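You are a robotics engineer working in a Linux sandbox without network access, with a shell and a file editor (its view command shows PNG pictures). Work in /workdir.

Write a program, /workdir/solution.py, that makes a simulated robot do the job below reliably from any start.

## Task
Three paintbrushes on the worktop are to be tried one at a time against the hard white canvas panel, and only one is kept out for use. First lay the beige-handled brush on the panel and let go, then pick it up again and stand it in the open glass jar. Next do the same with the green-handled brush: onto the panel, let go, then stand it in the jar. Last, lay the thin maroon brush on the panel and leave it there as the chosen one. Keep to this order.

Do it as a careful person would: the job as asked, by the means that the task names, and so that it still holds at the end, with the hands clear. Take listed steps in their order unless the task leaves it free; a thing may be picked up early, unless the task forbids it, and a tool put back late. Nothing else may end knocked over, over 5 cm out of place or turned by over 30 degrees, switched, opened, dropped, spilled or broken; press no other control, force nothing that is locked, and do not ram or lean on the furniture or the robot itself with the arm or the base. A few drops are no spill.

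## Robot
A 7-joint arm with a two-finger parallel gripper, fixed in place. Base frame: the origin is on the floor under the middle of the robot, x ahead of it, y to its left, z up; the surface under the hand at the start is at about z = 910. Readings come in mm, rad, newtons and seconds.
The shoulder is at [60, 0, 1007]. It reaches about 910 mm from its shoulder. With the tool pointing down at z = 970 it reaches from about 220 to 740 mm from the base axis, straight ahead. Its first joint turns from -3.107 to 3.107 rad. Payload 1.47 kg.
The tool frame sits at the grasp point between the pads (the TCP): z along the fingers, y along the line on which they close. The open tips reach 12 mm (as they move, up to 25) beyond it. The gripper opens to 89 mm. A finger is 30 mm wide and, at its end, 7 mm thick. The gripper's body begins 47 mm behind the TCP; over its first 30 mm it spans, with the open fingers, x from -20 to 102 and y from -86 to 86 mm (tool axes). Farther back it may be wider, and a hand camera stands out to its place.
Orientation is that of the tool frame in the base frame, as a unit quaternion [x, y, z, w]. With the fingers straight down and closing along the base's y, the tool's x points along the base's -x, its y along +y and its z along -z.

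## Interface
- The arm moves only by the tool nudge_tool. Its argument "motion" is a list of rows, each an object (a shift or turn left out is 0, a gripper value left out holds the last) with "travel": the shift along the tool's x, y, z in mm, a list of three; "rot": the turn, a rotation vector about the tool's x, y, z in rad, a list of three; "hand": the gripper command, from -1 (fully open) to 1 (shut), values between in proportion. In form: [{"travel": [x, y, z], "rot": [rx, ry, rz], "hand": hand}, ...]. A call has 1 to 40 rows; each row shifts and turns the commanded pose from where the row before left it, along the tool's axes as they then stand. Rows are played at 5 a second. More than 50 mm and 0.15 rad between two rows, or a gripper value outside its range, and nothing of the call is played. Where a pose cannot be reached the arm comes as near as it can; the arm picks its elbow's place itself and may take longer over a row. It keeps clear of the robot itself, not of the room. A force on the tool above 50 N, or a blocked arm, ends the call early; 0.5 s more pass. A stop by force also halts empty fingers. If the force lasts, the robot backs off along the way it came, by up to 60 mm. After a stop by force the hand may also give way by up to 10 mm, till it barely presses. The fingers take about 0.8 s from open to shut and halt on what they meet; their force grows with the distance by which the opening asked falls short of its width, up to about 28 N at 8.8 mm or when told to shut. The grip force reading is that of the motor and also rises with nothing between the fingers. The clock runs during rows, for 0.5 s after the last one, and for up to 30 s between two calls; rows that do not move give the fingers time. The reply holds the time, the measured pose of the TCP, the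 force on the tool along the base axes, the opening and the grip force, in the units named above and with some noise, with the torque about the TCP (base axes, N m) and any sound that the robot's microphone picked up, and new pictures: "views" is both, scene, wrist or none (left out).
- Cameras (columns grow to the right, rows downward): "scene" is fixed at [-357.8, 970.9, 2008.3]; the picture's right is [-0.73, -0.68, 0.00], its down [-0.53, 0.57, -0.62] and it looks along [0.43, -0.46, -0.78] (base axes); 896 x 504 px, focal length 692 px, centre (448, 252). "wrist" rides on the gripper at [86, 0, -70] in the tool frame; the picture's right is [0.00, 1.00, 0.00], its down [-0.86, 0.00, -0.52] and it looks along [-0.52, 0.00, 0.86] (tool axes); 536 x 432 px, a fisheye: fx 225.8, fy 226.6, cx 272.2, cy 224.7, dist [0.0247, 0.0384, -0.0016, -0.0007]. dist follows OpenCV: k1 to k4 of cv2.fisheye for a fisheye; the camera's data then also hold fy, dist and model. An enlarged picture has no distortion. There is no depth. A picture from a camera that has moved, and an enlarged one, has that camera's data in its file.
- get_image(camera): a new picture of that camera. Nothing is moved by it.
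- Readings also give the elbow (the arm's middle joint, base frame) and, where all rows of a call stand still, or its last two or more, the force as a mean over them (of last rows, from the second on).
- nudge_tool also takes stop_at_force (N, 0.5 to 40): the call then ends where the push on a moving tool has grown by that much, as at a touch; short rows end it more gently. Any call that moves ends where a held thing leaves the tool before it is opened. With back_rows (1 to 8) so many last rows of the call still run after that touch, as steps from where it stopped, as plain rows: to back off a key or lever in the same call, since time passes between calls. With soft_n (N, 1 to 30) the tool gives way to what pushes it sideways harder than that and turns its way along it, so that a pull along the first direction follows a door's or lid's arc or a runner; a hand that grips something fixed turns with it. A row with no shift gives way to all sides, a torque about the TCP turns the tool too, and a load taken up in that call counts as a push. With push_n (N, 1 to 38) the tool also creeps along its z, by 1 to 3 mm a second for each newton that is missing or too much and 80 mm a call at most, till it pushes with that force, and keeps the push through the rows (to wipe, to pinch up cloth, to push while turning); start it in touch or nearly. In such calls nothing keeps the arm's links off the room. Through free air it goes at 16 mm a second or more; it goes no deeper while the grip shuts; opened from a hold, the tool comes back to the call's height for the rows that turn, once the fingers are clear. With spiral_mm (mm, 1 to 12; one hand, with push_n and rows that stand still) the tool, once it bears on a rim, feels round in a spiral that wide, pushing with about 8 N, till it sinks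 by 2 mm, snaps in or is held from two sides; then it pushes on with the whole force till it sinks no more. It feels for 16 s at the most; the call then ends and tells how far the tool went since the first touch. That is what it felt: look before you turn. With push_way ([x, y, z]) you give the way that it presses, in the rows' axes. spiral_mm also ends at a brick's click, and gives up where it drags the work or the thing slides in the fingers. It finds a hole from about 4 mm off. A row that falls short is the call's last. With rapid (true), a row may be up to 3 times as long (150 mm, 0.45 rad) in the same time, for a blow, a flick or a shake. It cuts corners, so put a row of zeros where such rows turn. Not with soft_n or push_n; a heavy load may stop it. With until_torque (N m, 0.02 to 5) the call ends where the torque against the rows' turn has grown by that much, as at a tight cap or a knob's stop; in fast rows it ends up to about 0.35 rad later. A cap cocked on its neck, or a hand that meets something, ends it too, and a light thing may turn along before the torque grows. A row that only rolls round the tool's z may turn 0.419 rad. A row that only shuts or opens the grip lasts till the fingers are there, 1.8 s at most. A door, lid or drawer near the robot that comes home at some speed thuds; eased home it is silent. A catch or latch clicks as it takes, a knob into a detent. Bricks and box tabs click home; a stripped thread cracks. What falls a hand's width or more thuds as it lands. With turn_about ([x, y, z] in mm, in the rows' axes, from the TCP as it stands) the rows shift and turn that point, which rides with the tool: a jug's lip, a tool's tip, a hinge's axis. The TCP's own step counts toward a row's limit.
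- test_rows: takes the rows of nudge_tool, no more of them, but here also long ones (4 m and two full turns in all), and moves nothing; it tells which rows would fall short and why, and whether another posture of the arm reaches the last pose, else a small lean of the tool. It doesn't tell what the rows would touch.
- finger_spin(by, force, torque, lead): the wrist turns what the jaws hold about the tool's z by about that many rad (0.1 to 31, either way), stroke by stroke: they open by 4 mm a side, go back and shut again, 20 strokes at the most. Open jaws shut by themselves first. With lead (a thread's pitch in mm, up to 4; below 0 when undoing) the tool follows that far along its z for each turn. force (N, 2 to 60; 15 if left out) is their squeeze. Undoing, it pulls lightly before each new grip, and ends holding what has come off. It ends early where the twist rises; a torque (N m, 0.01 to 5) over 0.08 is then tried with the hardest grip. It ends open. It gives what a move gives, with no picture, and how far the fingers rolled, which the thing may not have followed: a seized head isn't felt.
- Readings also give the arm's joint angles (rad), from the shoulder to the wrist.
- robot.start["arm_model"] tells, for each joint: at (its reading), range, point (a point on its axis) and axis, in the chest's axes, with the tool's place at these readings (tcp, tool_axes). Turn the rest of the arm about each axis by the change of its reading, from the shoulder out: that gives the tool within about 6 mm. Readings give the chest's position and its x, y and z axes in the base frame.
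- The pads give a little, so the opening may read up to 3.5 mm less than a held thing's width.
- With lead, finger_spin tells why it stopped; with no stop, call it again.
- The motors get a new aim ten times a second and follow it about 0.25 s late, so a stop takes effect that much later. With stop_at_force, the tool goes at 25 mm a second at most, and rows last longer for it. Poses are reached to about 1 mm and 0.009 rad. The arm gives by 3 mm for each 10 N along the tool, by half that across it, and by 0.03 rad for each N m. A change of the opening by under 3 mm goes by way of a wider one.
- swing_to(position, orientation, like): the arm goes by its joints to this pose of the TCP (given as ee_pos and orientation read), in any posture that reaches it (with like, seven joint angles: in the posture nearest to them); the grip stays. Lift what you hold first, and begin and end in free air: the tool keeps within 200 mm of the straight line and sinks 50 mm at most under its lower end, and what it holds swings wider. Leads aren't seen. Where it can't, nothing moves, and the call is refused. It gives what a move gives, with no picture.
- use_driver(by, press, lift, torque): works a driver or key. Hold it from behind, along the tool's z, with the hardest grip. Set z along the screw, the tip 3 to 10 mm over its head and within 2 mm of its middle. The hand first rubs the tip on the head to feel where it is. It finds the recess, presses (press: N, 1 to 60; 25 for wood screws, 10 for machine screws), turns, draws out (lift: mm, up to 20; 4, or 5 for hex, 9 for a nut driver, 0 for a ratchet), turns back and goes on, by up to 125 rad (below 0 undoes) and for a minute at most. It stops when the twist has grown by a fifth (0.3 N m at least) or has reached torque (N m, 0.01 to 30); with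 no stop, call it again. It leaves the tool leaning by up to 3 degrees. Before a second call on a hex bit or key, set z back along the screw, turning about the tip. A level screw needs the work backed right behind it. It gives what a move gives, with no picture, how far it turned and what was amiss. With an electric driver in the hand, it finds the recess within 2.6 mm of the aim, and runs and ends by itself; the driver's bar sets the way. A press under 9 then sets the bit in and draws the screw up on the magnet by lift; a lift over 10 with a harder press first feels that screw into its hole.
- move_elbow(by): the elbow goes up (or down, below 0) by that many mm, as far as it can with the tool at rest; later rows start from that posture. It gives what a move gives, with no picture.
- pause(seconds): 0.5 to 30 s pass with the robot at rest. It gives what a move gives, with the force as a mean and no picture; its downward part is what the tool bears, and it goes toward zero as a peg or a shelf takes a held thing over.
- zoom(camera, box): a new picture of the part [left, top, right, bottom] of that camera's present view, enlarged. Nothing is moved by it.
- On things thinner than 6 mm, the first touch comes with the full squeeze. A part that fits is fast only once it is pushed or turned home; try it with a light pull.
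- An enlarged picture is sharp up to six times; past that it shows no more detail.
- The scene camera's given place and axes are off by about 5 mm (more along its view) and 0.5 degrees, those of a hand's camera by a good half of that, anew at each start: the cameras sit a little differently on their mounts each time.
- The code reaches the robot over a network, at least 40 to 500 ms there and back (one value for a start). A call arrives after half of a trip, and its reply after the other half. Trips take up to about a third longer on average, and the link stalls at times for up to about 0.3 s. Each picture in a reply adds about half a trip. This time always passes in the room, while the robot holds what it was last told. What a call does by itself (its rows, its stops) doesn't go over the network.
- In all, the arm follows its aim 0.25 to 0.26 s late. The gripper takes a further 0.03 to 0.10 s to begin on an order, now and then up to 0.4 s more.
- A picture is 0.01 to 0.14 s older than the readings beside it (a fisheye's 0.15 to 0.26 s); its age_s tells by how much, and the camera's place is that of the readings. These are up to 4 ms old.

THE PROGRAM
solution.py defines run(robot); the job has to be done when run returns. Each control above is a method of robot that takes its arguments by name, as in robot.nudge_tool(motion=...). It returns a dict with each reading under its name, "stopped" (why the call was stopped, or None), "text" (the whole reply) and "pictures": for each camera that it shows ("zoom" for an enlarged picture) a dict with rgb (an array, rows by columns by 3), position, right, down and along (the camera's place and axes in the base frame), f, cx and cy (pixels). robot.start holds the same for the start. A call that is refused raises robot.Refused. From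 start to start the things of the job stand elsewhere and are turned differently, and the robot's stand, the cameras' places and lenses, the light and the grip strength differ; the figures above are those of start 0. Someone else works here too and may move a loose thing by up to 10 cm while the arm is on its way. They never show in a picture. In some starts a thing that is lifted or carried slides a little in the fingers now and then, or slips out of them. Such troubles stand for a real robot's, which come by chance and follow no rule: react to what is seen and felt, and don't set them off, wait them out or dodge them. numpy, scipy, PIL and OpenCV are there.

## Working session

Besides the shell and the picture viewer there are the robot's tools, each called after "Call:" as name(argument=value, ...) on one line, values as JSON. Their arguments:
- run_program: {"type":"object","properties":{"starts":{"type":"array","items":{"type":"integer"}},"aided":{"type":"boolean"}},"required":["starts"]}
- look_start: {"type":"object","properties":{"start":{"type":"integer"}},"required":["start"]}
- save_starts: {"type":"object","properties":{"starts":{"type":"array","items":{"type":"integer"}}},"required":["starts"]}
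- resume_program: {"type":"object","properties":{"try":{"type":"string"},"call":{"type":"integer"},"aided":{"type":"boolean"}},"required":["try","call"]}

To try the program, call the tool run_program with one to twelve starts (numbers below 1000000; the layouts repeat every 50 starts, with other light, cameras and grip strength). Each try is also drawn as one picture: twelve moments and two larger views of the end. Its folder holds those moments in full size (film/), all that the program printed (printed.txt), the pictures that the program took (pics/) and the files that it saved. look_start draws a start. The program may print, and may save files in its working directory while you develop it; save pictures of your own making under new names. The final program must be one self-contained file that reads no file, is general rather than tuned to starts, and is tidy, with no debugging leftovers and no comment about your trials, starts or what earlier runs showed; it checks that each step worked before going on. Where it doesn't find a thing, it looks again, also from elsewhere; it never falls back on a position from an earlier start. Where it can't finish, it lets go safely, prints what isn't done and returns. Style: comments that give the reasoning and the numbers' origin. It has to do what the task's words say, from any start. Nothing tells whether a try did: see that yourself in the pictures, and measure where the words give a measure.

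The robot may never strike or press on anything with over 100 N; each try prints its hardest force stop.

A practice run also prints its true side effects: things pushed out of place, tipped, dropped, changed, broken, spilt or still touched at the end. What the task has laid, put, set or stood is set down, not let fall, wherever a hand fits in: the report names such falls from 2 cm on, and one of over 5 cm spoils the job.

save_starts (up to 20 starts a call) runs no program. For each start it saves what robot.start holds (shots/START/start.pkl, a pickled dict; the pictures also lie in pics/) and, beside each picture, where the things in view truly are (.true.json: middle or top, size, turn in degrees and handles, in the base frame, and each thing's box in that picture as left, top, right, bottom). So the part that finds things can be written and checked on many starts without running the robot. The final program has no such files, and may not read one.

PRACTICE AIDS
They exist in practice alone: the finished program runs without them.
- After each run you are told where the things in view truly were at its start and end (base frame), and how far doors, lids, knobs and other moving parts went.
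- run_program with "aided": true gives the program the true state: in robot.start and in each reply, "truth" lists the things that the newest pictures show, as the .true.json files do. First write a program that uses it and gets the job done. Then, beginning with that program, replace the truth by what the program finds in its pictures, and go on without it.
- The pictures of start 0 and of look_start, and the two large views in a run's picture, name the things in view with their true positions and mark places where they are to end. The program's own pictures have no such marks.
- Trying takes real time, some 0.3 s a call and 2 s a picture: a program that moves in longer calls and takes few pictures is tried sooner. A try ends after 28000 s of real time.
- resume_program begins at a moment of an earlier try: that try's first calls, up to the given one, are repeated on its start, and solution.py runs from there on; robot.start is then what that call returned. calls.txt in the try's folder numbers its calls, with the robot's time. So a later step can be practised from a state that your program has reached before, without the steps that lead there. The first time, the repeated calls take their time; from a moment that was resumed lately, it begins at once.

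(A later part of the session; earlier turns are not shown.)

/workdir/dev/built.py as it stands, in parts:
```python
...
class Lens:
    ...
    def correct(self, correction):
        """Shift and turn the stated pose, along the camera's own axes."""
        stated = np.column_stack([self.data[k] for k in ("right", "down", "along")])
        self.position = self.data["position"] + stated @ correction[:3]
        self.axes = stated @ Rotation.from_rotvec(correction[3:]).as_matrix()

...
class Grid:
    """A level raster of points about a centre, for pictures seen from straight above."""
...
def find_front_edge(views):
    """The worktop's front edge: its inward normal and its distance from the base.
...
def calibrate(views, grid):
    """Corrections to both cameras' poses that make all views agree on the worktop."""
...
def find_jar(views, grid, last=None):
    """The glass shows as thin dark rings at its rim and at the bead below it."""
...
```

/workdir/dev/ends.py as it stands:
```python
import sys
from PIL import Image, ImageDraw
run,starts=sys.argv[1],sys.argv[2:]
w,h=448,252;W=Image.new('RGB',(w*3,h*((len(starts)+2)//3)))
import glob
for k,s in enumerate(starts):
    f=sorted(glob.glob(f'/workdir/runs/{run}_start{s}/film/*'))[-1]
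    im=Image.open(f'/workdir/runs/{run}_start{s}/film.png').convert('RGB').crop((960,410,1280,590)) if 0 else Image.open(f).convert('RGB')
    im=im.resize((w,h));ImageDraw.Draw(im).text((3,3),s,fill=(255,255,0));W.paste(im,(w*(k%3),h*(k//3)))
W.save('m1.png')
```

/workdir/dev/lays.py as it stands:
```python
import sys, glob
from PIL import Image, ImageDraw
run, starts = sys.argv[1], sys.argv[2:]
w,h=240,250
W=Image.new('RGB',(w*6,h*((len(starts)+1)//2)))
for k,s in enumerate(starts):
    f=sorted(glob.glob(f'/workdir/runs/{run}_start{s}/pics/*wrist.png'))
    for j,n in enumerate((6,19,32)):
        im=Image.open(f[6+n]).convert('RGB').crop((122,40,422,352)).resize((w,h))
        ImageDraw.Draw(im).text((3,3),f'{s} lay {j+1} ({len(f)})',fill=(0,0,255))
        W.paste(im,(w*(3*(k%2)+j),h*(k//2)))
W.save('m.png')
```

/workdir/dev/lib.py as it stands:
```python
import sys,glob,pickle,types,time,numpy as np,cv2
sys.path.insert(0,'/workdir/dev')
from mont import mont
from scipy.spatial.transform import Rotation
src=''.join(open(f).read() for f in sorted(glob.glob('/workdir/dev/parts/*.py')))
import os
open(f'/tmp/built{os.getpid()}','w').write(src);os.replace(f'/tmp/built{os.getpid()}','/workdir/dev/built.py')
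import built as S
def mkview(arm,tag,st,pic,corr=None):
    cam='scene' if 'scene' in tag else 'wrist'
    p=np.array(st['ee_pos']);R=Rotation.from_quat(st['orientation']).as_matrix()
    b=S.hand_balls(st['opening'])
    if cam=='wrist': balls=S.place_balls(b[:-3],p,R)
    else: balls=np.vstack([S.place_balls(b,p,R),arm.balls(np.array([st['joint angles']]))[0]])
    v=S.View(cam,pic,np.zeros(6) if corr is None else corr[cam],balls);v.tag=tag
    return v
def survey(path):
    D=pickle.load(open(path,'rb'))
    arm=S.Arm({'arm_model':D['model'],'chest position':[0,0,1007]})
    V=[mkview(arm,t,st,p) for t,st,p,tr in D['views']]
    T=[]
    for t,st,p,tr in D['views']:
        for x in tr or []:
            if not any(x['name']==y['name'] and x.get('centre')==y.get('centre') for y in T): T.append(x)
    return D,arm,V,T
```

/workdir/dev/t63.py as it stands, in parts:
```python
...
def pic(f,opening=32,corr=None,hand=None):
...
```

```bash
cd /workdir; cat dev/parts/5_job.py
```

```text
# ----------------------------------------------------------------------------
# The job
# ----------------------------------------------------------------------------

# Least scores at which a thing counts as seen: about half of a clear sighting.
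BRUSH_SEEN, PANEL_SEEN, JAR_SEEN = 0.3, 0.15, 0.18
TOUCH = 3.0      # N; six times the noise of the force reading
REACH = 130.0    # around a thing's last place: it may have been moved by 100 mm
PATIENCE = 6     # setbacks without progress before the job is given up


def box_around(centre, half, height):
    """The corners of a box that stands on a point."""
    return centre + np.column_stack(combinations((-half, half), (-half, half), (0, height)))


def stack(*poses):
    return Pose(*map(np.array, zip(*poses)))


class Job:
    def __init__(self, robot):
        self.robot, self.hand = robot, Hand(robot)
        first = [self.hand.view(name, robot.start["pictures"][name]) for name in ("scene", "wrist")]
        self.scene = first[0]
        self.room = Room(self.hand.arm, *find_front_edge(first))
        # The part of the worktop that the arm reaches, and a little beyond its edge.
        self.worktop = Grid(self.room.place(0, 290, TOP), self.room.along, (640, 330), 1.5)
        self.calibrated = False
        self.held = self.grasp = None
        self.doubt = 0.0         # by how many rad the held brush may have pivoted unseen
        self.laid = None         # the brush last let go of on the panel
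        self.tried = set()       # the brushes that were then seen to lie there
        self.places = []         # where brushes were taken from: level spots for a brush
        self.dropped = {}        # where a brush slipped, until it is in the hand again
        self.setbacks = 0        # since the job last got further
        # A pose in free air that a straight line leads to; at first, above all things.
        self.refuge = at_height(self.hand.p, max(self.hand.p[2], TOP + 290)), self.hand.R

    # -- Getting about -------------------------------------------------------

    def balls(self):
        """The hand and what it holds, in the tool frame."""
        balls = hand_balls(self.hand.opening)
        if not self.held:
            return balls
        brush = brush_balls(self.held, self.grasp)
        brush[:, 3] += self.doubt * norm(brush[:, :3] - PAD)
        return np.vstack([balls, brush])

    def take_best(self, ways, cost=None):
        """Swing to the start of the cheapest way that can be got to, and return its index."""
        if cost is None:
            cost = ways.cost + effort(self.hand.q, ways.q)
        # After a setback some chance is mixed in, so that the same way isn't tried again.
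        cost = cost + RANDOM.uniform(0, 0.5 * self.setbacks, len(cost))
        for k in np.argsort(cost)[:min(np.isfinite(cost).sum(), 8)]:
            route = self.room.route(self.hand.q, ways.q[k], self.balls(), self.held)
            if route is None:
                continue
            self.refuge = None
            try:
                for q in route:
                    self.hand.swing(q)
                    self.check_grip()
                    if self.hand.stopped:
                        raise Setback(f"the arm was stopped on its way ({self.hand.stopped})")
            except self.robot.Refused:
                continue
            self.hand.settle()
            self.refuge = self.hand.p, self.hand.R
            return k
        raise Setback("no free way for the arm")

    def glide(self, p, R=None):
        """A move through free air."""
        stopped = self.hand.glide(p, R)
        self.check_grip()
        if stopped or norm(self.hand.p - p) > 6:
            raise Setback(f"the hand fell short of its aim ({self.hand.stopped})")

    def feel(self, p, R, way, early):
        """Creep along `way` to a pose; a touch has to come at most `early` mm before it."""
        # 3 mm rows while far off; the 1 mm rows keep a touch under 10 N despite the lag.
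        touched = (self.hand.glide(p - 9 * way, R, step=3.0, touch=TOUCH)
                   or self.hand.glide(p + 14 * way, R, step=1.0, touch=TOUCH))
        self.check_grip()
        short = (p - self.hand.p) @ way
        if not touched or short > early:
            raise Setback(f"a touch came {short:.0f} mm early" if touched else "no surface is felt")

    def check_grip(self):
        # Even the thin handle keeps the fingers 4 mm apart.
        if self.held and self.hand.opening < 2.5:
            brush, self.held = self.held, None
            self.dropped[brush] = self.hand.p
            raise Setback(f"the {brush.name} has slipped out of the fingers")

    # -- Looking -------------------------------------------------------------

    def view_from(self, aside, depth):
        """Go to where the hand's camera looks down on this part of the worktop."""
        room, p = self.room, self.room.place(aside, depth, TOP + 285)
        out = (p - room.arm.shoulder) * (1, 1, 0)
        p = p - max(norm(out) - 640, 0) * unit(out)    # short of a stretched arm
        # Turned outward as the arm is, and tilted to make up for the camera's slant.
        R = (Rotation.from_euler("z", bearing(room.inward) + aside / 900)
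             * Rotation.from_euler("x", np.pi) * Rotation.from_euler("y", 0.42)).as_matrix()
        self.take_best(room.ways(None, p[None, None], R[None, None], np.zeros(1)))

    def survey(self, offset):
        """Pictures of the whole worktop, taken along a zigzag."""
        hand, room, views = self.hand, self.room, []
        stations = [(-360, 130), (-216, 250), (-72, 110), (72, 270), (216, 110), (360, 230)]
        if hand.p @ room.along > 0:
            stations.reverse()
        missed = 0
        for k, (aside, depth) in enumerate(stations):
            try:
                self.view_from(aside + offset, depth - offset)
            except Setback:
                # Four viewpoints still show all of it; with fewer, splashes pass for things.
                missed += 1
                if missed > 2:
                    raise
                continue
            if hand.opening < 80:
                hand.set_opening(FULL_OPENING)    # out of the camera's way
            views += [hand.picture("wrist"), hand.enlarged("wrist", (134, 50, 410, 326))]
            # The scene camera gets each part of the worktop while the arm is off it.
            part = room.place(stations[(k + 3) % 6][0], 300, TOP)
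            views += hand.close_up(self.scene, box_around(part, 200, 220))
        if not self.calibrated:
            sharp = [view for view in views if not view.fisheye]
            hand.corrections, self.calibrated = calibrate(sharp, self.worktop), True
            for view in views + [self.scene]:
                view.correct(hand.corrections[view.camera])
        return views

    def look(self, centre, height=0):
        """New pictures of a place from both cameras."""
        wide = self.hand.picture("wrist")
        views = [wide, *self.hand.close_up(self.scene, box_around(centre, 170, height))]
        if height:    # the jar's thin rim needs the hand's camera enlarged too
            views += self.hand.close_up(wide, box_around(centre + 80 * UP, 70, 80))
        return views

    def near(self, centre, half):
        return Grid(centre, self.room.along, (half + REACH,) * 2, 1.5)

    def take_stock(self):
        """Find all things; where one isn't seen, look again from other places."""
        room, grid = self.room, self.worktop
        for offset in (0, 50, -40):
            views = self.survey(offset)
            panel, panel_score = find_panel(views, grid, room.panel)
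            jar, jar_score = find_jar(views, grid, room.jar)
            seen, brushes = {"panel": panel_score > PANEL_SEEN, "jar": jar_score > JAR_SEEN}, {}
            for brush in BRUSHES:
                found = max(find_lying_brush(brush, views, grid, panel),
                            find_standing_brush(brush, views, jar), key=lambda found: found[1])
                if brush in self.dropped:
                    # It may also have come to rest on something, within its length of the hand.
                    around = Grid(self.dropped[brush], room.along, (260, 260), 3.0)
                    found = max(found, find_propped_brush(brush, views, around),
                                key=lambda found: brush_evidence(brush, views, found[0])[0])
                brushes[brush], seen[brush.name] = found[0], found[1] > BRUSH_SEEN
            if all(seen.values()):
                room.panel, room.jar, room.brushes = panel, jar, brushes
                room.bystanders = find_bystanders(views, grid, jar)
                return
        room.brushes = {brush: pose for brush, pose in room.brushes.items() if seen[brush.name]}
        raise Lost("can't find the " + " and the ".join(name for name in seen if not seen[name]))

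    def see_panel(self, views):
        """Update the panel's place, and return how far its corners have moved."""
        old = self.room.panel
        panel, score = find_panel(views, self.near(old.centre, 100), old)
        if score < PANEL_SEEN:
            raise Setback("the panel isn't in sight")
        # The panel looks the same turned end for end; this keeps the diagonals' numbers.
        self.room.panel = panel._replace(axis=panel.axis * np.copysign(1, panel.axis @ old.axis))
        return norm(panel.centre - old.centre) + 109 * norm(self.room.panel.axis - old.axis)

    def see_jar(self, views):
        """Update the jar and what stands in it, and return how far it has moved."""
        room, old = self.room, self.room.jar
        jar, score = find_jar(views, self.near(old, 40), old)
        if score < JAR_SEEN:
            # A clear view has three quarters of the rim. Where the robot itself hides
            # more, the jar is looked for again from closer by.
            rim = at_height(old, JAR_RIM) + JAR_MOUTH * heading(COMPASS)
            if blend(views, rim, lambda view: 1.0).mean() > 0.55:
                raise Setback("the jar isn't in sight")
            return 0
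        room.jar = jar
        for brush, pose in room.brushes.items():
            if stands(pose):
                new, score = find_standing_brush(brush, views, jar)
                carried = pose._replace(centre=pose.centre + jar - old)
                room.brushes[brush] = new if score > BRUSH_SEEN else carried
        return norm(jar - old)

    def see_lying(self, brush, views):
        """Update a lying brush's place, and return how far its ends have moved."""
        room, old = self.room, self.room.brushes[brush]
        pose, score = find_lying_brush(brush, views, self.near(old.centre, 100), room.panel, old)
        if score < BRUSH_SEEN:
            raise Setback(f"the {brush.name} isn't in sight")
        room.brushes[brush] = pose
        return shift_between(brush, old, pose)

    def see_standing(self, brush, views):
        self.room.brushes[brush], score = find_standing_brush(brush, views, self.room.jar)
        if score < BRUSH_SEEN:
            raise Setback(f"the {brush.name} isn't seen in the jar")

    def see_held(self, views):
        """Update the grasp, and return how far the brush's ends have moved in the hand."""
        self.check_grip()
        old = self.grasp
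        grasp, score = find_held_brush(self.held, views, old, self.hand.p, self.hand.R)
        if score < BRUSH_SEEN:
            raise Setback(f"the {self.held.name} isn't seen in the fingers")
        self.grasp = grasp
        return shift_between(self.held, old, grasp)

    # -- Taking and placing --------------------------------------------------

    def pick(self, brush, options, onward):
        """Take a lying brush by the grasp that best suits the ways onward()."""
        hand, room = self.hand, self.room
        hand.set_opening(SPREAD)
        for _ in range(4):
            ways = room.ways_down(brush, options, room.brushes[brush])
            best = self.take_best(ways, best_chain(hand.q, ways, onward()))
            grasp = pick_from(options, ways.choice[best])
            # Look from above and again just short of it; plan anew if it has been moved.
            for height in (25, 15):
                if self.see_lying(brush, self.look(room.brushes[brush].centre)) > 25:
                    break
                self.glide(*room.tool_over(grasp, room.brushes[brush], height))
            else:
                break
            self.glide(*self.refuge)
        else:
            raise Setback(f"the {brush.name} doesn't stay in place")
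        self.feel(*room.tool_over(grasp, room.brushes[brush], 0), -UP, 10)
        # The tips advance 0.3 mm as they shut, so a level hand backs off a little. A
        # rolled one presses instead, and sinks as its lower finger comes in and up.
        self.glide(hand.p + np.interp(abs(hand.R[2, 1]), (0, 0.1, 0.3), (0.6, -1.9, -4.3)) * UP)
        self.places.append(self.grip(brush, grasp))
        self.glide(*self.refuge)
        self.see_held(self.look(self.places[-1].centre + HOVER * UP))

    def grip(self, brush, grasp):
        """Shut the fingers on a brush, and return the pose that it is taken from."""
        hand = self.hand
        hand.set_opening(0)
        # The opening may read up to 3.5 mm less than the handle is thick.
        if abs(hand.opening - 2 * radius_at(brush, station(grasp))) > 4.5:
            raise Setback(f"the fingers didn't close on the {brush.name}")
        pose = self.room.brushes.pop(brush)
        self.dropped.pop(brush, None)
        self.laid = None
        self.held, self.doubt, flat = brush, 0.0, hand.R * (1, 0, 1)    # the pads centre it
        self.grasp = Pose((pose.centre - hand.p) @ flat, unit(pose.axis @ flat))
        return pose

    def release(self, pose):
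        self.room.brushes[self.held], self.held = pose, None
        self.hand.set_opening(SPREAD)

    def lay(self, pose, early):
        """Lower the held brush to a lying pose till it bears, let go, and go back up."""
        self.feel(*self.room.tool_over(self.grasp, pose, 0), -UP, early)
        self.release(pose)
        self.glide(*self.refuge)

    def put_aside(self):
        """Lay the held brush back where a brush has lain before."""
        places = stack(*self.places)
        ways, which = self.room.ways_to_lay(self.held, stack(self.grasp), places)
        place = pick_from(places, which[self.take_best(ways)])
        with contextlib.suppress(Setback):    # if it can't be seen, the touch has to do
            self.see_held(self.look(place.centre + HOVER * UP))
        self.check_grip()
        if self.held:
            self.lay(place, 30)

    # -- The steps -----------------------------------------------------------

    def try_on_panel(self, brush):
        """Lay a brush on the panel, let go, and look where it lies."""
        room = self.room
        then = np.zeros(4) if brush == MAROON_BRUSH else room.costs_to_jar(brush)

        def onward(options):
            ways, diagonals = room.ways_to_lay(brush, options, panel_pose(brush, room.panel))
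            return ways._replace(cost=ways.cost + then[diagonals]), diagonals

        options = grasps(brush, *LAY_GRASPS)
        self.pick(brush, options, lambda: onward(options)[0])
        for _ in range(4):
            ways, diagonals = onward(stack(self.grasp))
            diagonal = diagonals[self.take_best(ways)]
            for height in (25, 15):
                views = self.look(room.panel.centre)
                if max(self.see_held(views), self.see_panel(views)) > 25:
                    break
                pose = pick_from(panel_pose(brush, room.panel), diagonal)
                self.glide(*room.tool_over(self.grasp, pose, height))
            else:
                break
            self.glide(*self.refuge)
        else:
            raise Setback("the panel doesn't stay in place")
        self.lay(pose, 15)
        self.laid = brush
        views = self.look(room.panel.centre)
        self.see_panel(views)
        self.see_lying(brush, views)
        if not room.on_panel(brush):
            raise Setback(f"the {brush.name} doesn't lie well on the panel")

    def stand_in_jar(self, brush):
        """Stand a brush in the jar, let go, and see that it stands there."""
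        hand, room = self.hand, self.room
        hindrance, options = room.hindrance(brush), grasps(brush, *JAR_GRASPS)

        def onward():
            return room.ways_to_stand(brush, options, hindrance)[0]

        down, into = room.ways_down(brush, options, room.brushes[brush]), onward()
        if len(into.cost) and np.isinf(best_chain(None, down, into)).all():
            # Laying it on the panel again will turn it a better way.
            self.tried.discard(brush)
            self.laid = None
            raise Setback(f"the {brush.name} can't be taken for the jar as it lies")
        self.pick(brush, options, onward)
        for _ in range(4):
            ways, entries = room.ways_to_stand(brush, stack(self.grasp), hindrance)
            entry = pick_from(entries, self.take_best(ways))
            for height in (JAR_STROKE - 15, JAR_STROKE - 30):
                views = self.look(room.jar, 330)
                if max(self.see_held(views), self.see_jar(views)) > 20:
                    break
                self.glide(*tool_pose(self.grasp, *jar_pose(brush, room.jar, entry, height)))
            else:
                break
            self.glide(*self.refuge)
        else:
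            raise Setback("the jar doesn't stay in place")
        pose, side = jar_pose(brush, room.jar, entry, 0)
        self.feel(*tool_pose(self.grasp, pose, side), -pose.axis, 25)
        self.check_in_jar(self.look(room.jar, 240))
        self.release(pose)
        self.refuge = hand.p - WITHDRAWAL * hand.R[:, 2], hand.R
        self.glide(*self.refuge)
        self.see_standing(brush, self.look(room.jar, 240))

    def check_in_jar(self, views):
        """Before letting go: the jar hasn't gone elsewhere and the handle is in its mouth."""
        hand, room = self.hand, self.room
        jar, score = find_jar(views, self.near(room.jar, 40), room.jar)
        pose = Pose(hand.p + hand.R @ self.grasp.centre, hand.R @ self.grasp.axis)
        if off_middle(jar if score > JAR_SEEN else room.jar, pose) > JAR_MOUTH + 5:
            raise Setback(f"the {self.held.name} has missed the jar")

    def lay_flat(self, brush):
        """Take a brush that has fallen with one end up, and put it aside."""
        hand, room = self.hand, self.room
        # No surface tells its height here, so the fingers reach 6 mm farther round it.
        options = grasps(brush, *LAY_GRASPS)
        options = options._replace(centre=options.centre - (0, 0, 6))
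        hand.set_opening(SPREAD)
        ways, rolls = room.ways_to_draw(brush, options)
        onward, _ = room.ways_to_lay(brush, options, stack(*self.places))
        best = self.take_best(ways, best_chain(hand.q, ways, onward))
        grasp, pose = pick_from(options, ways.choice[best]), room.brushes[brush]
        views = self.look(at_height(pose.centre, TOP), 240)
        room.brushes[brush], score = fit_propped_brush(brush, views, stack(pose))
        if score < BRUSH_SEEN:
            raise Setback(f"the {brush.name} isn't in sight")
        (_, before, hold, out, clear), R = room.drawing(brush, grasp, rolls[best])
        self.glide(before, R)
        hand.glide(hold, R, step=3.0, touch=TOUCH)
        self.grip(brush, grasp)
        self.refuge = clear, R
        self.glide(out, R)
        self.glide(clear, R)
        self.see_held(self.look(hand.p))
        self.put_aside()

    def check_all(self):
        """Take the hand clear and see that everything is still as it was left."""
        room = self.room
        self.view_from(np.clip((room.jar + room.panel.centre) @ room.along / 2, -250, 250), 110)
        views = self.look(room.jar, 240)
        for brush in BRUSHES[:2]:
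            self.see_standing(brush, views)
        views = self.look(room.panel.centre)
        self.see_panel(views)
        self.see_lying(MAROON_BRUSH, views)
        if not room.on_panel(MAROON_BRUSH):
            raise Setback("the maroon brush is no longer on the panel")

    def steps_left(self):
        """What is still to do, in the task's order, going by what was last seen."""
        room = self.room
        steps = [(self.lay_flat, brush, "laid flat") for brush, pose in room.brushes.items()
                 if not (lies(pose) or stands(pose))]
        if self.laid and room.on_panel(self.laid):
            self.tried.add(self.laid)
        for brush in BRUSHES:
            chosen = brush == MAROON_BRUSH
            if brush not in self.tried or chosen and not room.on_panel(brush):
                steps.append((self.try_on_panel, brush, "laid on the panel"))
            if not chosen and not (brush in room.brushes and stands(room.brushes[brush])):
                steps.append((self.stand_in_jar, brush, "stood in the jar"))
        return steps

    # -- Setbacks ------------------------------------------------------------

    def back_out(self):
        self.doubt = 0.3
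        if not self.held and self.hand.opening < SPREAD - 3:
            self.hand.set_opening(SPREAD)
        if self.refuge is not None:
            self.hand.glide(*self.refuge)
        self.check_grip()

    def recover(self):
        """Get into free air with an empty hand and find all things anew."""
        self.back_out()
        if self.held:
            self.put_aside()
        self.take_stock()

    def give_up(self):
        """Leave the hand empty and clear."""
        for _ in range(3):
            try:
                self.back_out()
                if self.held:
                    self.put_aside()
                return self.view_from(0, 110)
            except (Setback, self.robot.Refused):
                self.setbacks += 1
        if self.held:
            # With no way to a known spot, it is set down on whatever is below.
            start = self.hand.p
            self.hand.glide(at_height(start, TOP), step=8.0, touch=TOUCH)
            self.hand.set_opening(SPREAD)
            self.hand.glide(start)

    def run(self):
        unsure, fewest = True, np.inf
        while self.setbacks < PATIENCE:
            try:
                if unsure:
                    self.recover()
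                steps = self.steps_left()
                if len(steps) < fewest:
                    fewest, self.setbacks = len(steps), 0
                if not steps:
                    if not unsure:    # else the survey has just shown all of it
                        self.check_all()
                    print("Done: two brushes stand in the jar, the maroon one lies on the panel.")
                    return
                step, brush, _ = steps[0]
                step(brush)
                unsure = False
            except (Setback, self.robot.Refused) as reason:
                print("Setback:", reason)
                self.setbacks, unsure = self.setbacks + 1, True
                if isinstance(reason, Lost):
                    break
        self.give_up()
        left = [f"the {brush.name} is still to be {aim}" for _, brush, aim in self.steps_left()]
        print("Not done:", "; ".join(left) or "the result couldn't be confirmed")


def run(robot):
    Job(robot).run()
```

```bash
cd /workdir/dev; cat t74.py; echo ------; cat t63.py; echo -----; cat looks.py; python lays.py 038 270 271 272 273 274 275 276 277 278 279; python ends.py 038 270 271 272 273 274 275 276 277 278 279; ls -la m.png m1.png; ls ../runs | awk -F_ '{print $1}' | uniq -c | tail -15; ls ../runs/*/look*.pkl | awk -F/ '{print $3}' | uniq -c | tail -40; nproc
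```

```text
from t63 import *
D='/workdir/runs/038_start276/pics/'
def surv(files,corr=None,op=89):
    V=[];hand=None
    for f in files:
        v=pic(f,op,corr,hand);hand=v.hand or hand;V.append(v)
    return V
A=sorted(glob.glob(D+'*.png'));A=[f for f in A if not f.endswith('000_scene.png') and not f.endswith('000_wrist.png')]
V=surv(A[:18])
corr=S.calibrate([v for v in V if not v.fisheye],S.Grid(np.array([620,60,910.]),np.array([0,1.,0]),(640,330),1.5))
jar=np.array([566,439,910.]);G=S.GREEN_BRUSH
sets={'check':surv(A[-57:-54],corr,32),'s1':surv(A[-54:-36],corr),'s2':surv(A[-36:-18],corr),'s3':surv(A[-18:],corr)}
pickle.dump({k:[(v.camera,v.data,v.free) for v in V] for k,V in sets.items()}|{'corr':corr},open('/tmp/s276.pkl','wb'))
ims=[]
for k,V in sets.items():
    pose,sc=S.find_standing_brush(G,V,jar);print(k,pose.centre.round(),pose.axis.round(2),'%.2f'%sc)
    for v in V:
        ax=S.along(pose,np.linspace(-116,49,24));seen=v.sees(ax)
        if seen.sum()<3: continue
        br=S.norm(np.cross(pose.axis,S.unit(pose.centre-v.position)))
        sh=np.median(v.sample(v.shade,S.along(pose,np.linspace(0,45,12))),0);ch=(sh[0]-(sh[1]+sh[2])/2)+.866j*(sh[1]-sh[2])
        print('   ',v.camera[0],'F' if v.fisheye else 'z',seen.sum(),'broad %.2f share %.2f'%(br,S.brush_evidence(G,[v],pose)[1]),f'L{sh.mean():.2f} c{abs(ch):.2f} h{np.degrees(np.angle(ch)):.0f}')
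        if k in('check','s1'):
            side=S.unit(np.cross(pose.axis,pose.centre-v.position))
            pts=S.along(pose,np.arange(-130,130,.8))[:,None]+np.arange(-25,25,.6)[:,None]*side
            ims+=[v.sample(v.data['rgb'],pts)[::-1,:,::-1].astype(np.uint8)]
cv2.imwrite('m.png',np.hstack(ims))
------
from lib import *
import json
from PIL import Image
def pic(f,opening=32,corr=None,hand=None):
    d=json.load(open(f[:-4]+'.json'));d={k:(np.array(v) if isinstance(v,list) else v) for k,v in d.items()}
    d['rgb']=np.array(Image.open(f).convert('RGB'))
    cam='wrist' if d['position'][2]<1400 else 'scene'
    if cam=='wrist':
        A=np.column_stack([d[k] for k in('right','down','along')]);C=np.array([[0,1,0],[-.857,0,-.515],[-.515,0,.857]]).T
        R=A@np.linalg.inv(C);p=d['position']-R@S.CAMERA;hand=(p,R)
        balls=S.place_balls(S.hand_balls(opening)[:-3],p,R)
    elif hand is not None:
        balls=S.place_balls(np.vstack([S.hand_balls(opening),[(0,0,z,50) for z in(-200,-250,-300)]]),*hand)
    else: balls=np.array([[0,0,-9e3,1.]])
    v=S.View(cam,d,np.zeros(6) if corr is None else corr[cam],balls);v.hand=hand
    return v
if __name__=='__main__':
    D='/workdir/runs/027_start228/pics/'
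    F=sorted(glob.glob(D+'*zoom.png'))[:12];V=[pic(f,89) for f in F]
    grid=S.Grid(np.array([620,60,910.]),np.array([0,1.,0]),(640,330),1.5)
    corr=S.calibrate(V,grid);print(corr)
    M=S.MAROON_BRUSH;panel=S.Pose(np.array([475,79,914.]),np.array([0,1.,0]));true=S.Pose(np.array([650,72,914.3]),S.heading(np.radians(-147.)))
    ims=[]
    for n in (261,265,271,275):
        w=pic(D+f'{n}_wrist.png',32,corr);z=pic(D+f'{n+1}_zoom.png',32,corr,w.hand)
        pose,sc=S.find_lying_brush(M,[w,z],S.Grid(true.centre,np.array([0,1.,0]),(230,230),1.5),panel,true)
        print(n,((pose.centre-true.centre)@true.axis).round(1),(pose.axis@true.axis).round(2),sc.round(2))
        for v in (w,z):
            pts=S.along(true,np.arange(-130,130,.5))[:,None]+np.arange(-25,25,.5)[:,None]*np.cross(S.UP,true.axis)
            ims+=[v.sample(v.data['rgb'],pts)[::-1,:,::-1].astype(np.uint8),np.uint8(np.dstack([v.sample(v.match(M.colour),pts)*255]*2+[(1-v.sample(v.free,pts))*150+v.sample(v.match(M.colour),pts)*100]))[::-1]]
    cv2.imwrite('m.png',np.hstack(ims))
    for n in (261,265,271,275):
        w=pic(D+f'{n}_wrist.png',32,corr);z=pic(D+f'{n+1}_zoom.png',32,corr,w.hand)
        for v in (w,z):
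            for name,off in(('handle',0),('left',7),('right',-7),('far',20)):
                sh=v.sample(v.shade,S.along(true,np.linspace(10,45,12))+off*np.cross(S.UP,true.axis));sh=np.median(sh,0)
                ch=(sh[0]-(sh[1]+sh[2])/2)+.866j*(sh[1]-sh[2]);print(f'{v.camera[0]} {name} L{sh.mean():.2f} c{abs(ch):.2f} h{np.degrees(np.angle(ch)):.0f}',end=' | ')
            print()
-----
from lib import *
def load(f):
    L=pickle.load(open(f,'rb'));V=[]
    for cam,data,free in L['views']:
        v=S.View.__new__(S.View)
        S.View.__init__(v,cam,data,L['corr'][cam],np.array([[0,0,-9e3,1.]]))
        h,w=data['rgb'].shape[:2]
        v.free=np.unpackbits(free)[:h*w].reshape(h,w).astype(np.float32)
        if L['kind']=='look' and cam=='wrist': v.free=S.View(cam,data,L['corr'][cam],S.place_balls(S.hand_balls(L['opening'])[:-3],L['p'],L['R'])).free
        rgb=data['rgb'].astype(np.float32)+8;room=rgb[::2,::2][v.free[::2,::2]>0];g=room.min(1);lo,hi=np.percentile(g,(65,92))
        v.shade=np.log(rgb/np.median(room[(g>=lo)&(g<=hi)],0))
        V.append(v)
    L['V']=V
    return L
def newest(L,word):
    """truth entries of the newest pictures, by name"""
    out=[]
    for x in L['truth'] or []:
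        if word in x['name'] and 'centre' in x and not any(S.norm(np.array(x['centre'])-y['centre'])<3 for y in out): out.append(x)
    return out
def show(files,out='m.png',H=330,cols=3):
    ims=[]
    for f in files:
        L=load(f if f.startswith('/') else f'/workdir/runs/{f}.pkl')
        for v in L['V']:
            im=v.data['rgb'][...,::-1].copy();c,_=cv2.findContours(np.uint8(v.free),cv2.RETR_LIST,cv2.CHAIN_APPROX_NONE);cv2.drawContours(im,c,-1,(255,255,0),1);ims.append(im)
    mont(ims,out,cols,H)
if __name__=='__main__': show(sys.argv[1:])
-rw-r--r-- 1 agent agent 2511339 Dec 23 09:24 m.png
-rw-r--r-- 1 agent agent 1362843 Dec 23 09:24 m1.png
     10 024
     10 025
     10 026
     10 027
     10 028
      1 029
      1 030
      1 031
      1 032
      6 033
      5 034
      5 035
      2 036
      3 037
     10 038
     54 015_start105
    294 015_start107
     37 015_start108
     41 015_start109
     38 015_start110
     37 016_start105
     44 016_start107
     43 016_start112
     38 016_start113
     35 017_start107
     35 017_start57
     35 020_start39
     35 023_start44
     35 023_start45
     35 023_start47
     35 023_start94
     35 030_start242
     22 031_start242
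     22 032_start242
     35 033_start142
     42 033_start150
     35 033_start151
     35 033_start152
     35 033_start153
     43 033_start154
     42 034_start151
     35 034_start155
     35 034_start158
     46 034_start164
     35 034_start192
     42 035_start160
     39 035_start162
     42 035_start168
     22 035_start169
     22 035_start171
     42 036_start169
     42 036_start171
     32 037_start172
     19 037_start173
     35 037_start174
2
```

View /workdir/dev/m.png

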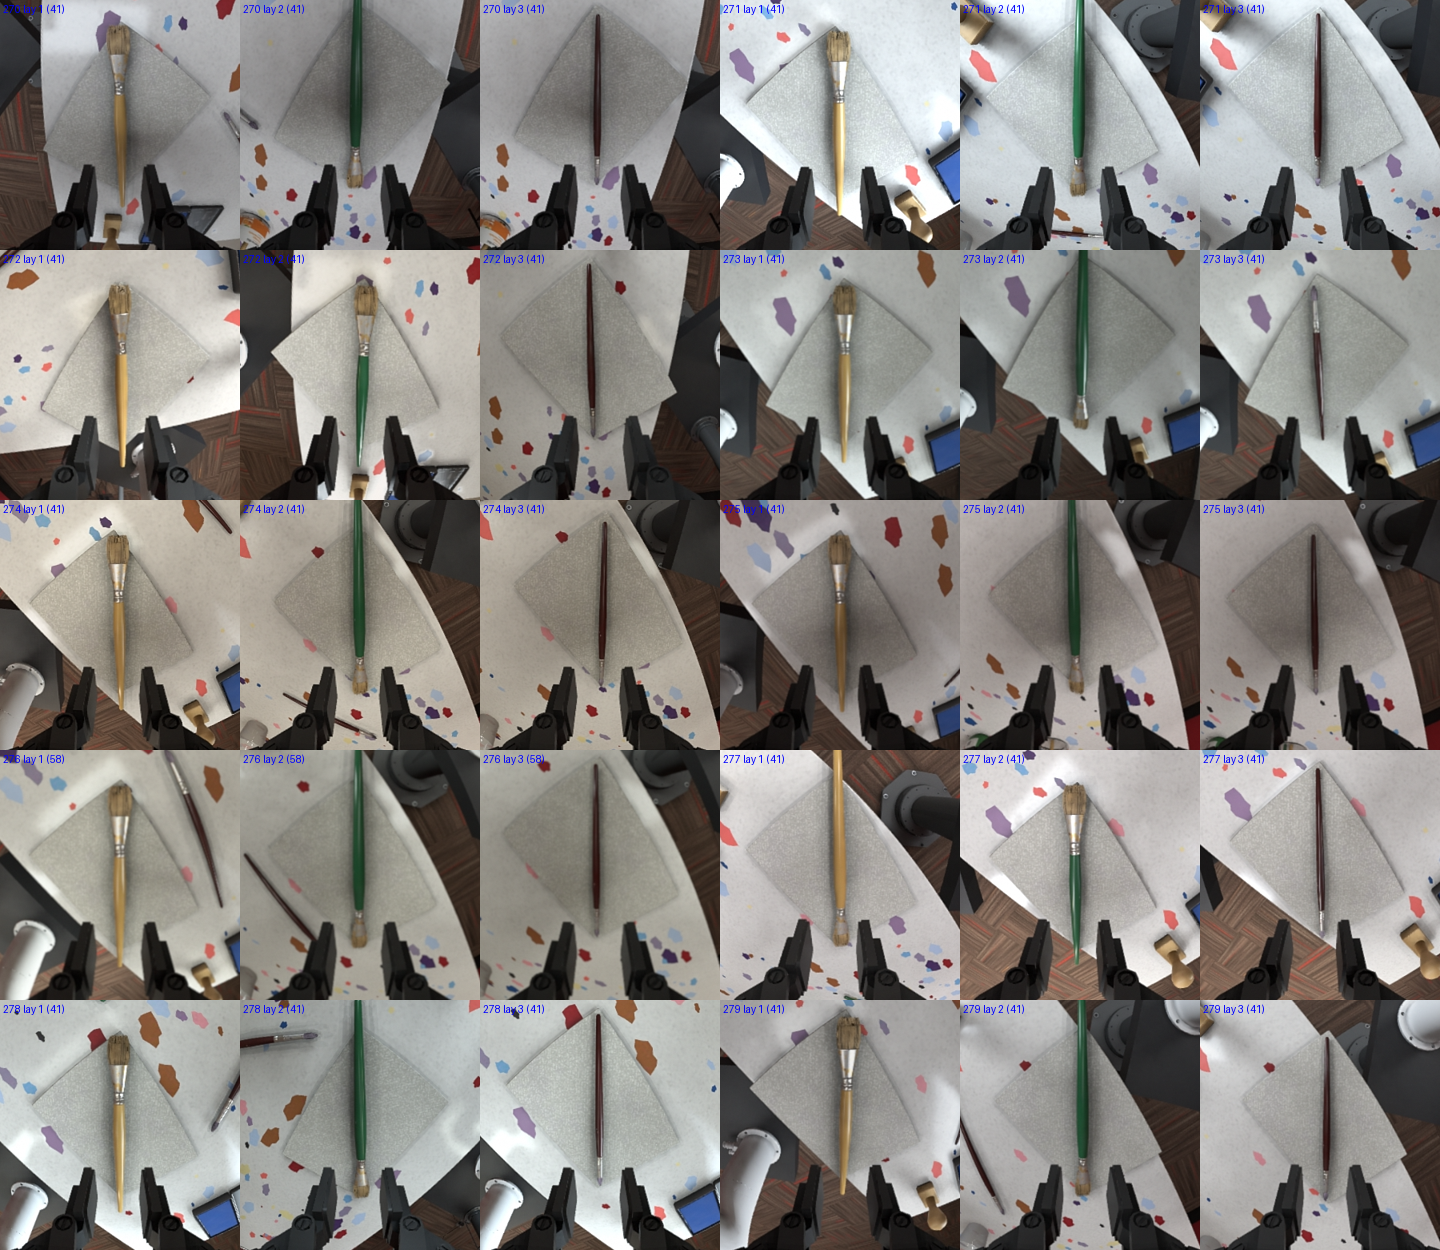

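View /workdir/dev/m1.png

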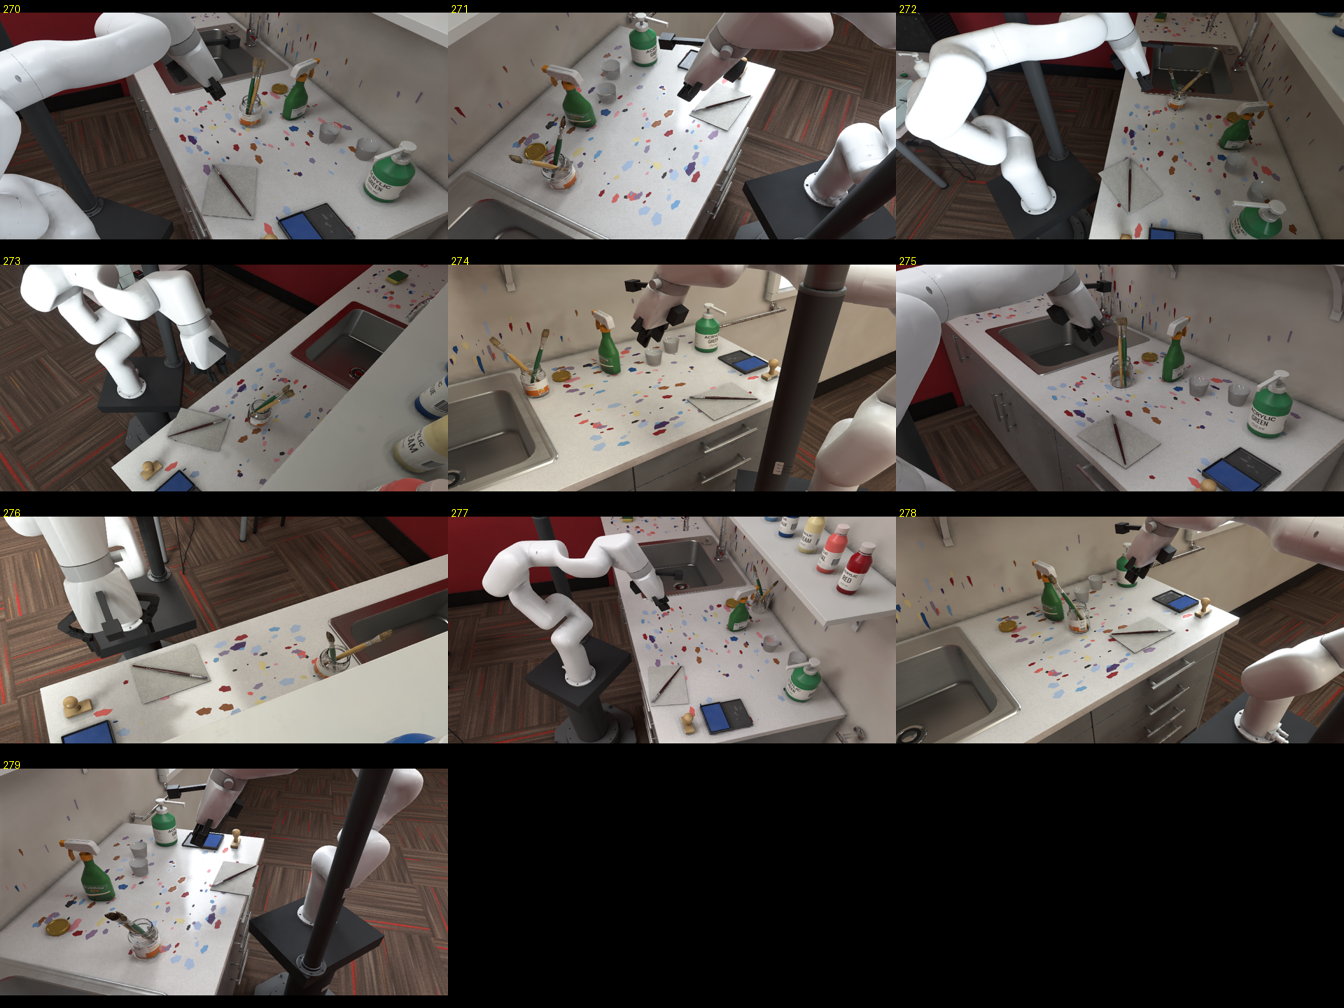

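```bash
cd /workdir; ls runs/038_start270 | head -30; ls runs/038_start270/pics | grep png | tr '\n' ' '; echo; head -c 1500 runs/038_start270/calls.txt; cat dev/lib.py; cat dev/build.sh; ls runs | grep -E '^02[4-8]|^038' | tr '\n' ' '
```

```text
calls.txt
film
film.png
pics
printed.txt
solution.py
000_scene.png 000_wrist.png 006_wrist.png 007_zoom.png 008_zoom.png 012_wrist.png 013_zoom.png 014_zoom.png 017_wrist.png 018_zoom.png 019_zoom.png 023_wrist.png 024_zoom.png 025_zoom.png 029_wrist.png 030_zoom.png 031_zoom.png 035_wrist.png 036_zoom.png 037_zoom.png 044_wrist.png 045_zoom.png 048_wrist.png 049_zoom.png 065_wrist.png 066_zoom.png 070_wrist.png 071_zoom.png 075_wrist.png 076_zoom.png 090_wrist.png 091_zoom.png 098_wrist.png 099_zoom.png 102_wrist.png 103_zoom.png 119_wrist.png 120_zoom.png 124_wrist.png 125_zoom.png 126_zoom.png 130_wrist.png 131_zoom.png 132_zoom.png 140_wrist.png 141_zoom.png 142_zoom.png 148_wrist.png 149_zoom.png 150_zoom.png 156_wrist.png 157_zoom.png 160_wrist.png 161_zoom.png 176_wrist.png 177_zoom.png 180_wrist.png 181_zoom.png 184_wrist.png 185_zoom.png 198_wrist.png 199_zoom.png 204_wrist.png 205_zoom.png 209_wrist.png 210_zoom.png 224_wrist.png 225_zoom.png 229_wrist.png 230_zoom.png 231_zoom.png 235_wrist.png 236_zoom.png 237_zoom.png 245_wrist.png 246_zoom.png 247_zoom.png 252_wrist.png 253_zoom.png 254_zoom.png 259_wrist.png 260_zoom.png 264_wrist.png 265_zoom.png 279_wrist.png 280_zoom.png 283_wrist.png 284_zoom.png 287_wrist.png 288_zoom.png 300_wrist.png 301_zoom.png 304_wrist.png 305_zoom.png 306_zoom.png 307_wrist.png 308_zoom.png 
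1 1.6 s nudge_tool
2 2.8 s pause
3 6.4 s swing_to
4 7.6 s pause
5 7.9 s get_image
6 8.2 s zoom
7 8.6 s zoom
8 10.6 s swing_to
9 11.8 s pause
10 12.0 s get_image
11 12.4 s zoom
12 12.8 s zoom
13 14.7 s swing_to
14 16.0 s pause
15 16.2 s get_image
16 16.6 s zoom
17 17.0 s zoom
18 18.9 s swing_to
19 20.1 s pause
20 20.4 s get_image
21 20.8 s zoom
22 21.4 s zoom
23 23.3 s swing_to
24 24.5 s pause
25 24.8 s get_image
26 25.2 s zoom
27 25.6 s zoom
28 27.1 s swing_to
29 28.4 s pause
30 28.6 s get_image
31 29.0 s zoom
32 29.4 s zoom
33 61.1 s nudge_tool
34 62.3 s pause
35 65.3 s swing_to
36 66.6 s pause
37 66.8 s get_image
38 67.2 s zoom
39 69.6 s nudge_tool
40 70.9 s pause
41 71.1 s get_image
42 71.5 s zoom
43 73.4 s nudge_tool
44 74.6 s pause
45 75.9 s nudge_tool
46 77.2 s pause
47 80.0 s nudge_tool
48 81.3 s pause
49 82.3 s nudge_tool
50 83.5 s pause
51 84.9 s nudge_tool
52 86.1 s pause
53 88.1 s nudge_tool
54 89.3 s pause
55 89.6 s get_image
56 90.0 s zoom
57 92.7 s swing_to
58 94.0 s pause
59 94.3 s get_image
60 94.6 s zoom
61 97.8 s nudge_tool
62 99.1 s pause
63 99.3 s get_image
64 99.8 s zoom
65 102.5 s nudge_tool
66 103.7 s pause
67 104.9 s nudge_tool
68 106.2 s pause
69 109.5 s nudge_tool
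70 110.8 s pause
71 111.9 s nudge_tool
72 113.2 s pause
73 115.1 s nudge_tool
74 116.3 s pause
75 116.6 s get_image
76 117.0 s zoom
77 129.2 s nudge_tool
78 130.4 s pause
79 136.6 s swing_to
80 137.9 s pause
81 138.2 s get_image
82 138.5 s zoom
83 141.0 s nudge_tool
84 142.3 s pause
85 142.import sys,glob,pickle,types,time,numpy as np,cv2
sys.path.insert(0,'/workdir/dev')
from mont import mont
from scipy.spatial.transform import Rotation
src=''.join(open(f).read() for f in sorted(glob.glob('/workdir/dev/parts/*.py')))
import os
open(f'/tmp/built{os.getpid()}','w').write(src);os.replace(f'/tmp/built{os.getpid()}','/workdir/dev/built.py')
import built as S
def mkview(arm,tag,st,pic,corr=None):
    cam='scene' if 'scene' in tag else 'wrist'
    p=np.array(st['ee_pos']);R=Rotation.from_quat(st['orientation']).as_matrix()
    b=S.hand_balls(st['opening'])
    if cam=='wrist': balls=S.place_balls(b[:-3],p,R)
    else: balls=np.vstack([S.place_balls(b,p,R),arm.balls(np.array([st['joint angles']]))[0]])
    v=S.View(cam,pic,np.zeros(6) if corr is None else corr[cam],balls);v.tag=tag
    return v
def survey(path):
    D=pickle.load(open(path,'rb'))
    arm=S.Arm({'arm_model':D['model'],'chest position':[0,0,1007]})
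    V=[mkview(arm,t,st,p) for t,st,p,tr in D['views']]
    T=[]
    for t,st,p,tr in D['views']:
        for x in tr or []:
            if not any(x['name']==y['name'] and x.get('centre')==y.get('centre') for y in T): T.append(x)
    return D,arm,V,T
#!/bin/sh
cd /workdir/dev
if [ "$1" = final ]; then cat parts/*.py > ../solution.py
elif [ "$1" = faults ]; then (cat parts/*.py debug.py; echo "KINDS, SEED = '$2', ${3:-0}"; cat faults.py) > ../solution.py
else cat parts/*.py debug.py > ../solution.py; fi
python -m py_compile ../solution.py && wc -l ../solution.py
024_start200 024_start201 024_start202 024_start203 024_start204 024_start205 024_start206 024_start207 024_start208 024_start209 025_start210 025_start211 025_start212 025_start213 025_start214 025_start215 025_start216 025_start217 025_start257 025_start307 026_start218 026_start219 026_start220 026_start221 026_start222 026_start223 026_start224 026_start225 026_start226 026_start227 027_start228 027_start229 027_start230 027_start231 027_start232 027_start233 027_start234 027_start235 027_start236 027_start237 028_start238 028_start239 028_start240 028_start241 028_start242 028_start243 028_start244 028_start245 028_start246 028_start247 038_start270 038_start271 038_start272 038_start273 038_start274 038_start275 038_start276 038_start277 038_start278 038_start279 
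```

```bash
cd /workdir/dev; cat > t75.py <<'E'
from t63 import *
import os
os.makedirs('/tmp/stand',exist_ok=True)
runs=sorted(r for r in os.listdir('/workdir/runs') if r[:3] in('025','026','027','028','038'))
runs=runs[int(sys.argv[1])::2]
def surv(files,corr=None,op=89,hand=None):
    V=[]
    for f in files:
        v=pic(f,op,corr,hand);hand=v.hand or hand;V.append(v)
    return V
for r in runs:
    t=time.time()
    A=sorted(glob.glob(f'/workdir/runs/{r}/pics/*.png'),key=lambda f:int(os.path.basename(f).split('_')[0]))
    first=[pic(f,89) for f in A[:2]];A=A[2:]
    groups=[]
    for f in A:
        if f.endswith('wrist.png'): groups.append([])
        groups[-1].append(f)
    three=[g for g in groups[6:] if len(g)==3]
    if len(groups)!=41 or len(three)!=9: print(r,'skipped',len(groups),len(three),flush=True);continue
    inward,dist=S.find_front_edge(first)
    al=np.cross(S.UP,inward);grid=S.Grid(inward*(dist+290)+S.TOP*S.UP,al,(640,330),1.5)
    V=surv(A[:18]);corr=S.calibrate([v for v in V if not v.fisheye],grid)
    for v in V: v.correct(corr[v.camera])
    jar0,_=S.find_jar(V,grid);out={'survey':(V,jar0)};jar=jar0
    for k in (3,7,8):
        W=surv(three[k],corr,32)
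        j,sc=S.find_jar(W,S.Grid(jar,al,(170,170),1.5),jar)
        if sc>S.JAR_SEEN: jar=j
        out[k]=(W,jar)
    for W,_ in out.values():
        for v in W: v.matches={};v.shade=v.shade.astype(np.float16);v.free=v.free.astype(np.float16)
    pickle.dump(out,open(f'/tmp/stand/{r}.pkl','wb'))
    print(r,jar0.round(),jar.round(),'%.0f s'%(time.time()-t),flush=True)
E
df -h /tmp | tail -1
export OMP_NUM_THREADS=1 OPENBLAS_NUM_THREADS=1; (python t75.py 0 > /tmp/a0.txt 2>&1 & python t75.py 1 > /tmp/a1.txt 2>&1; wait); cat /tmp/a0.txt /tmp/a1.txt; du -sh /tmp/stand
```

```text
/dev/vda        252G   19G   63G  24% /
025_start210 skipped 40 9
025_start212 skipped 40 9
025_start214 skipped 40 9
025_start216 skipped 40 9
025_start257 skipped 40 8
026_start218 skipped 40 9
026_start220 skipped 40 9
026_start222 skipped 40 9
026_start224 skipped 40 9
026_start226 skipped 40 9
027_start228 skipped 42 9
027_start230 skipped 40 9
027_start232 skipped 40 9
027_start234 skipped 40 9
027_start236 skipped 40 9
028_start238 skipped 40 9
028_start240 skipped 40 9
028_start242 skipped 61 31
028_start244 skipped 40 9
028_start246 skipped 45 15
038_start270 skipped 40 9
038_start272 skipped 40 9
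038_start274 skipped 40 9
038_start276 skipped 57 27
038_start278 skipped 40 9
025_start211 skipped 40 9
025_start213 skipped 40 9
025_start215 skipped 40 9
025_start217 skipped 40 9
025_start307 skipped 40 8
026_start219 skipped 40 9
026_start221 skipped 40 9
026_start223 skipped 40 9
026_start225 skipped 40 9
026_start227 skipped 40 9
027_start229 skipped 40 9
027_start231 skipped 40 9
027_start233 skipped 40 8
027_start235 skipped 40 9
027_start237 skipped 40 9
028_start239 skipped 40 9
028_start241 skipped 40 9
028_start243 skipped 40 9
028_start245 skipped 40 9
028_start247 skipped 40 9
038_start271 skipped 40 9
038_start273 skipped 40 9
038_start275 skipped 40 9
038_start277 skipped 40 9
038_start279 skipped 40 9
4.0K	/tmp/stand
```

```bash
cd /workdir/dev; sed -i 's/len(groups)!=41/len(groups)!=40/' t75.py
export OMP_NUM_THREADS=1 OPENBLAS_NUM_THREADS=1; (python t75.py 0 > /tmp/a0.txt 2>&1 & python t75.py 1 > /tmp/a1.txt 2>&1; wait); cat /tmp/a0.txt /tmp/a1.txt; du -sh /tmp/stand
```

```text
025_start210 [149. 580. 910.] [148. 581. 910.] 8 s
025_start212 [188. 722. 910.] [187. 721. 910.] 8 s
025_start214 [395. 538. 910.] [397. 538. 910.] 8 s
025_start216 [ 783. -260.  910.] [ 784. -261.  910.] 9 s
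025_start257 skipped 40 8
026_start218 [377. 452. 910.] [379. 452. 910.] 9 s
026_start220 [275. 588. 910.] [273. 590. 910.] 8 s
026_start222 [ 80. 656. 910.] [ 83. 653. 910.] 8 s
026_start224 [220. 840. 910.] [220. 840. 910.] 8 s
026_start226 [566. 440. 910.] [566. 440. 910.] 9 s
027_start228 skipped 42 9
027_start230 [339. 626. 910.] [340. 627. 910.] 10 s
027_start232 [728. 446. 910.] [728. 446. 910.] 8 s
027_start234 [139. 759. 910.] [139. 755. 910.] 9 s
027_start236 [146. 757. 910.] [144. 757. 910.] 9 s
028_start238 [249. 794. 910.] [249. 794. 910.] 9 s
028_start240 [518. 648. 910.] [518. 648. 910.] 8 s
028_start242 skipped 61 31
028_start244 [243. 753. 910.] [244. 754. 910.] 8 s
028_start246 skipped 45 15
038_start270 [279. 589. 910.] [278. 590. 910.] 8 s
038_start272 [ 78. 658. 910.] [ 78. 658. 910.] 9 s
038_start274 [221. 841. 910.] [221. 841. 910.] 9 s
038_start276 skipped 57 27
038_start278 [636. 218. 910.] [638. 215. 910.] 9 s
025_start211 [289. 738. 910.] [291. 735. 910.] 9 s
025_start213 [243. 752. 910.] [243. 748. 910.] 8 s
025_start215 [184. 804. 910.] [186. 802. 910.] 8 s
025_start217 [253. 727. 910.] [247. 725. 910.] 9 s
025_start307 skipped 40 8
026_start219 [275. 647. 910.] [273. 649. 910.] 8 s
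026_start221 [241. 719. 910.] [239. 717. 910.] 9 s
026_start223 [313. 513. 910.] [310. 515. 910.] 8 s
026_start225 [306. 618. 910.] [309. 619. 910.] 9 s
026_start227 [570. 632. 910.] [570. 632. 910.] 9 s
027_start229 [ 82. 595. 910.] [ 78. 599. 910.] 9 s
027_start231 [297. 703. 910.] [294. 704. 910.] 9 s
027_start233 skipped 40 8
027_start235 [139. 701. 910.] [139. 701. 910.] 9 s
027_start237 [195. 745. 910.] [196. 744. 910.] 9 s
028_start239 [307. 538. 910.] [307. 541. 910.] 9 s
028_start241 [411. 623. 910.] [415. 619. 910.] 9 s
028_start243 [315. 670. 910.] [318. 671. 910.] 9 s
028_start245 [654. 304. 910.] [654. 304. 910.] 10 s
028_start247 [177. 715. 910.] [178. 713. 910.] 8 s
038_start271 [243. 721. 910.] [243. 718. 910.] 8 s
038_start273 [306. 512. 910.] [307. 513. 910.] 8 s
038_start275 [310. 616. 910.] [308. 620. 910.] 9 s
038_start277 [572. 632. 910.] [572. 632. 910.] 8 s
038_start279 [ 84. 597. 910.] [ 81. 599. 910.] 9 s
3.9G	/tmp/stand
```

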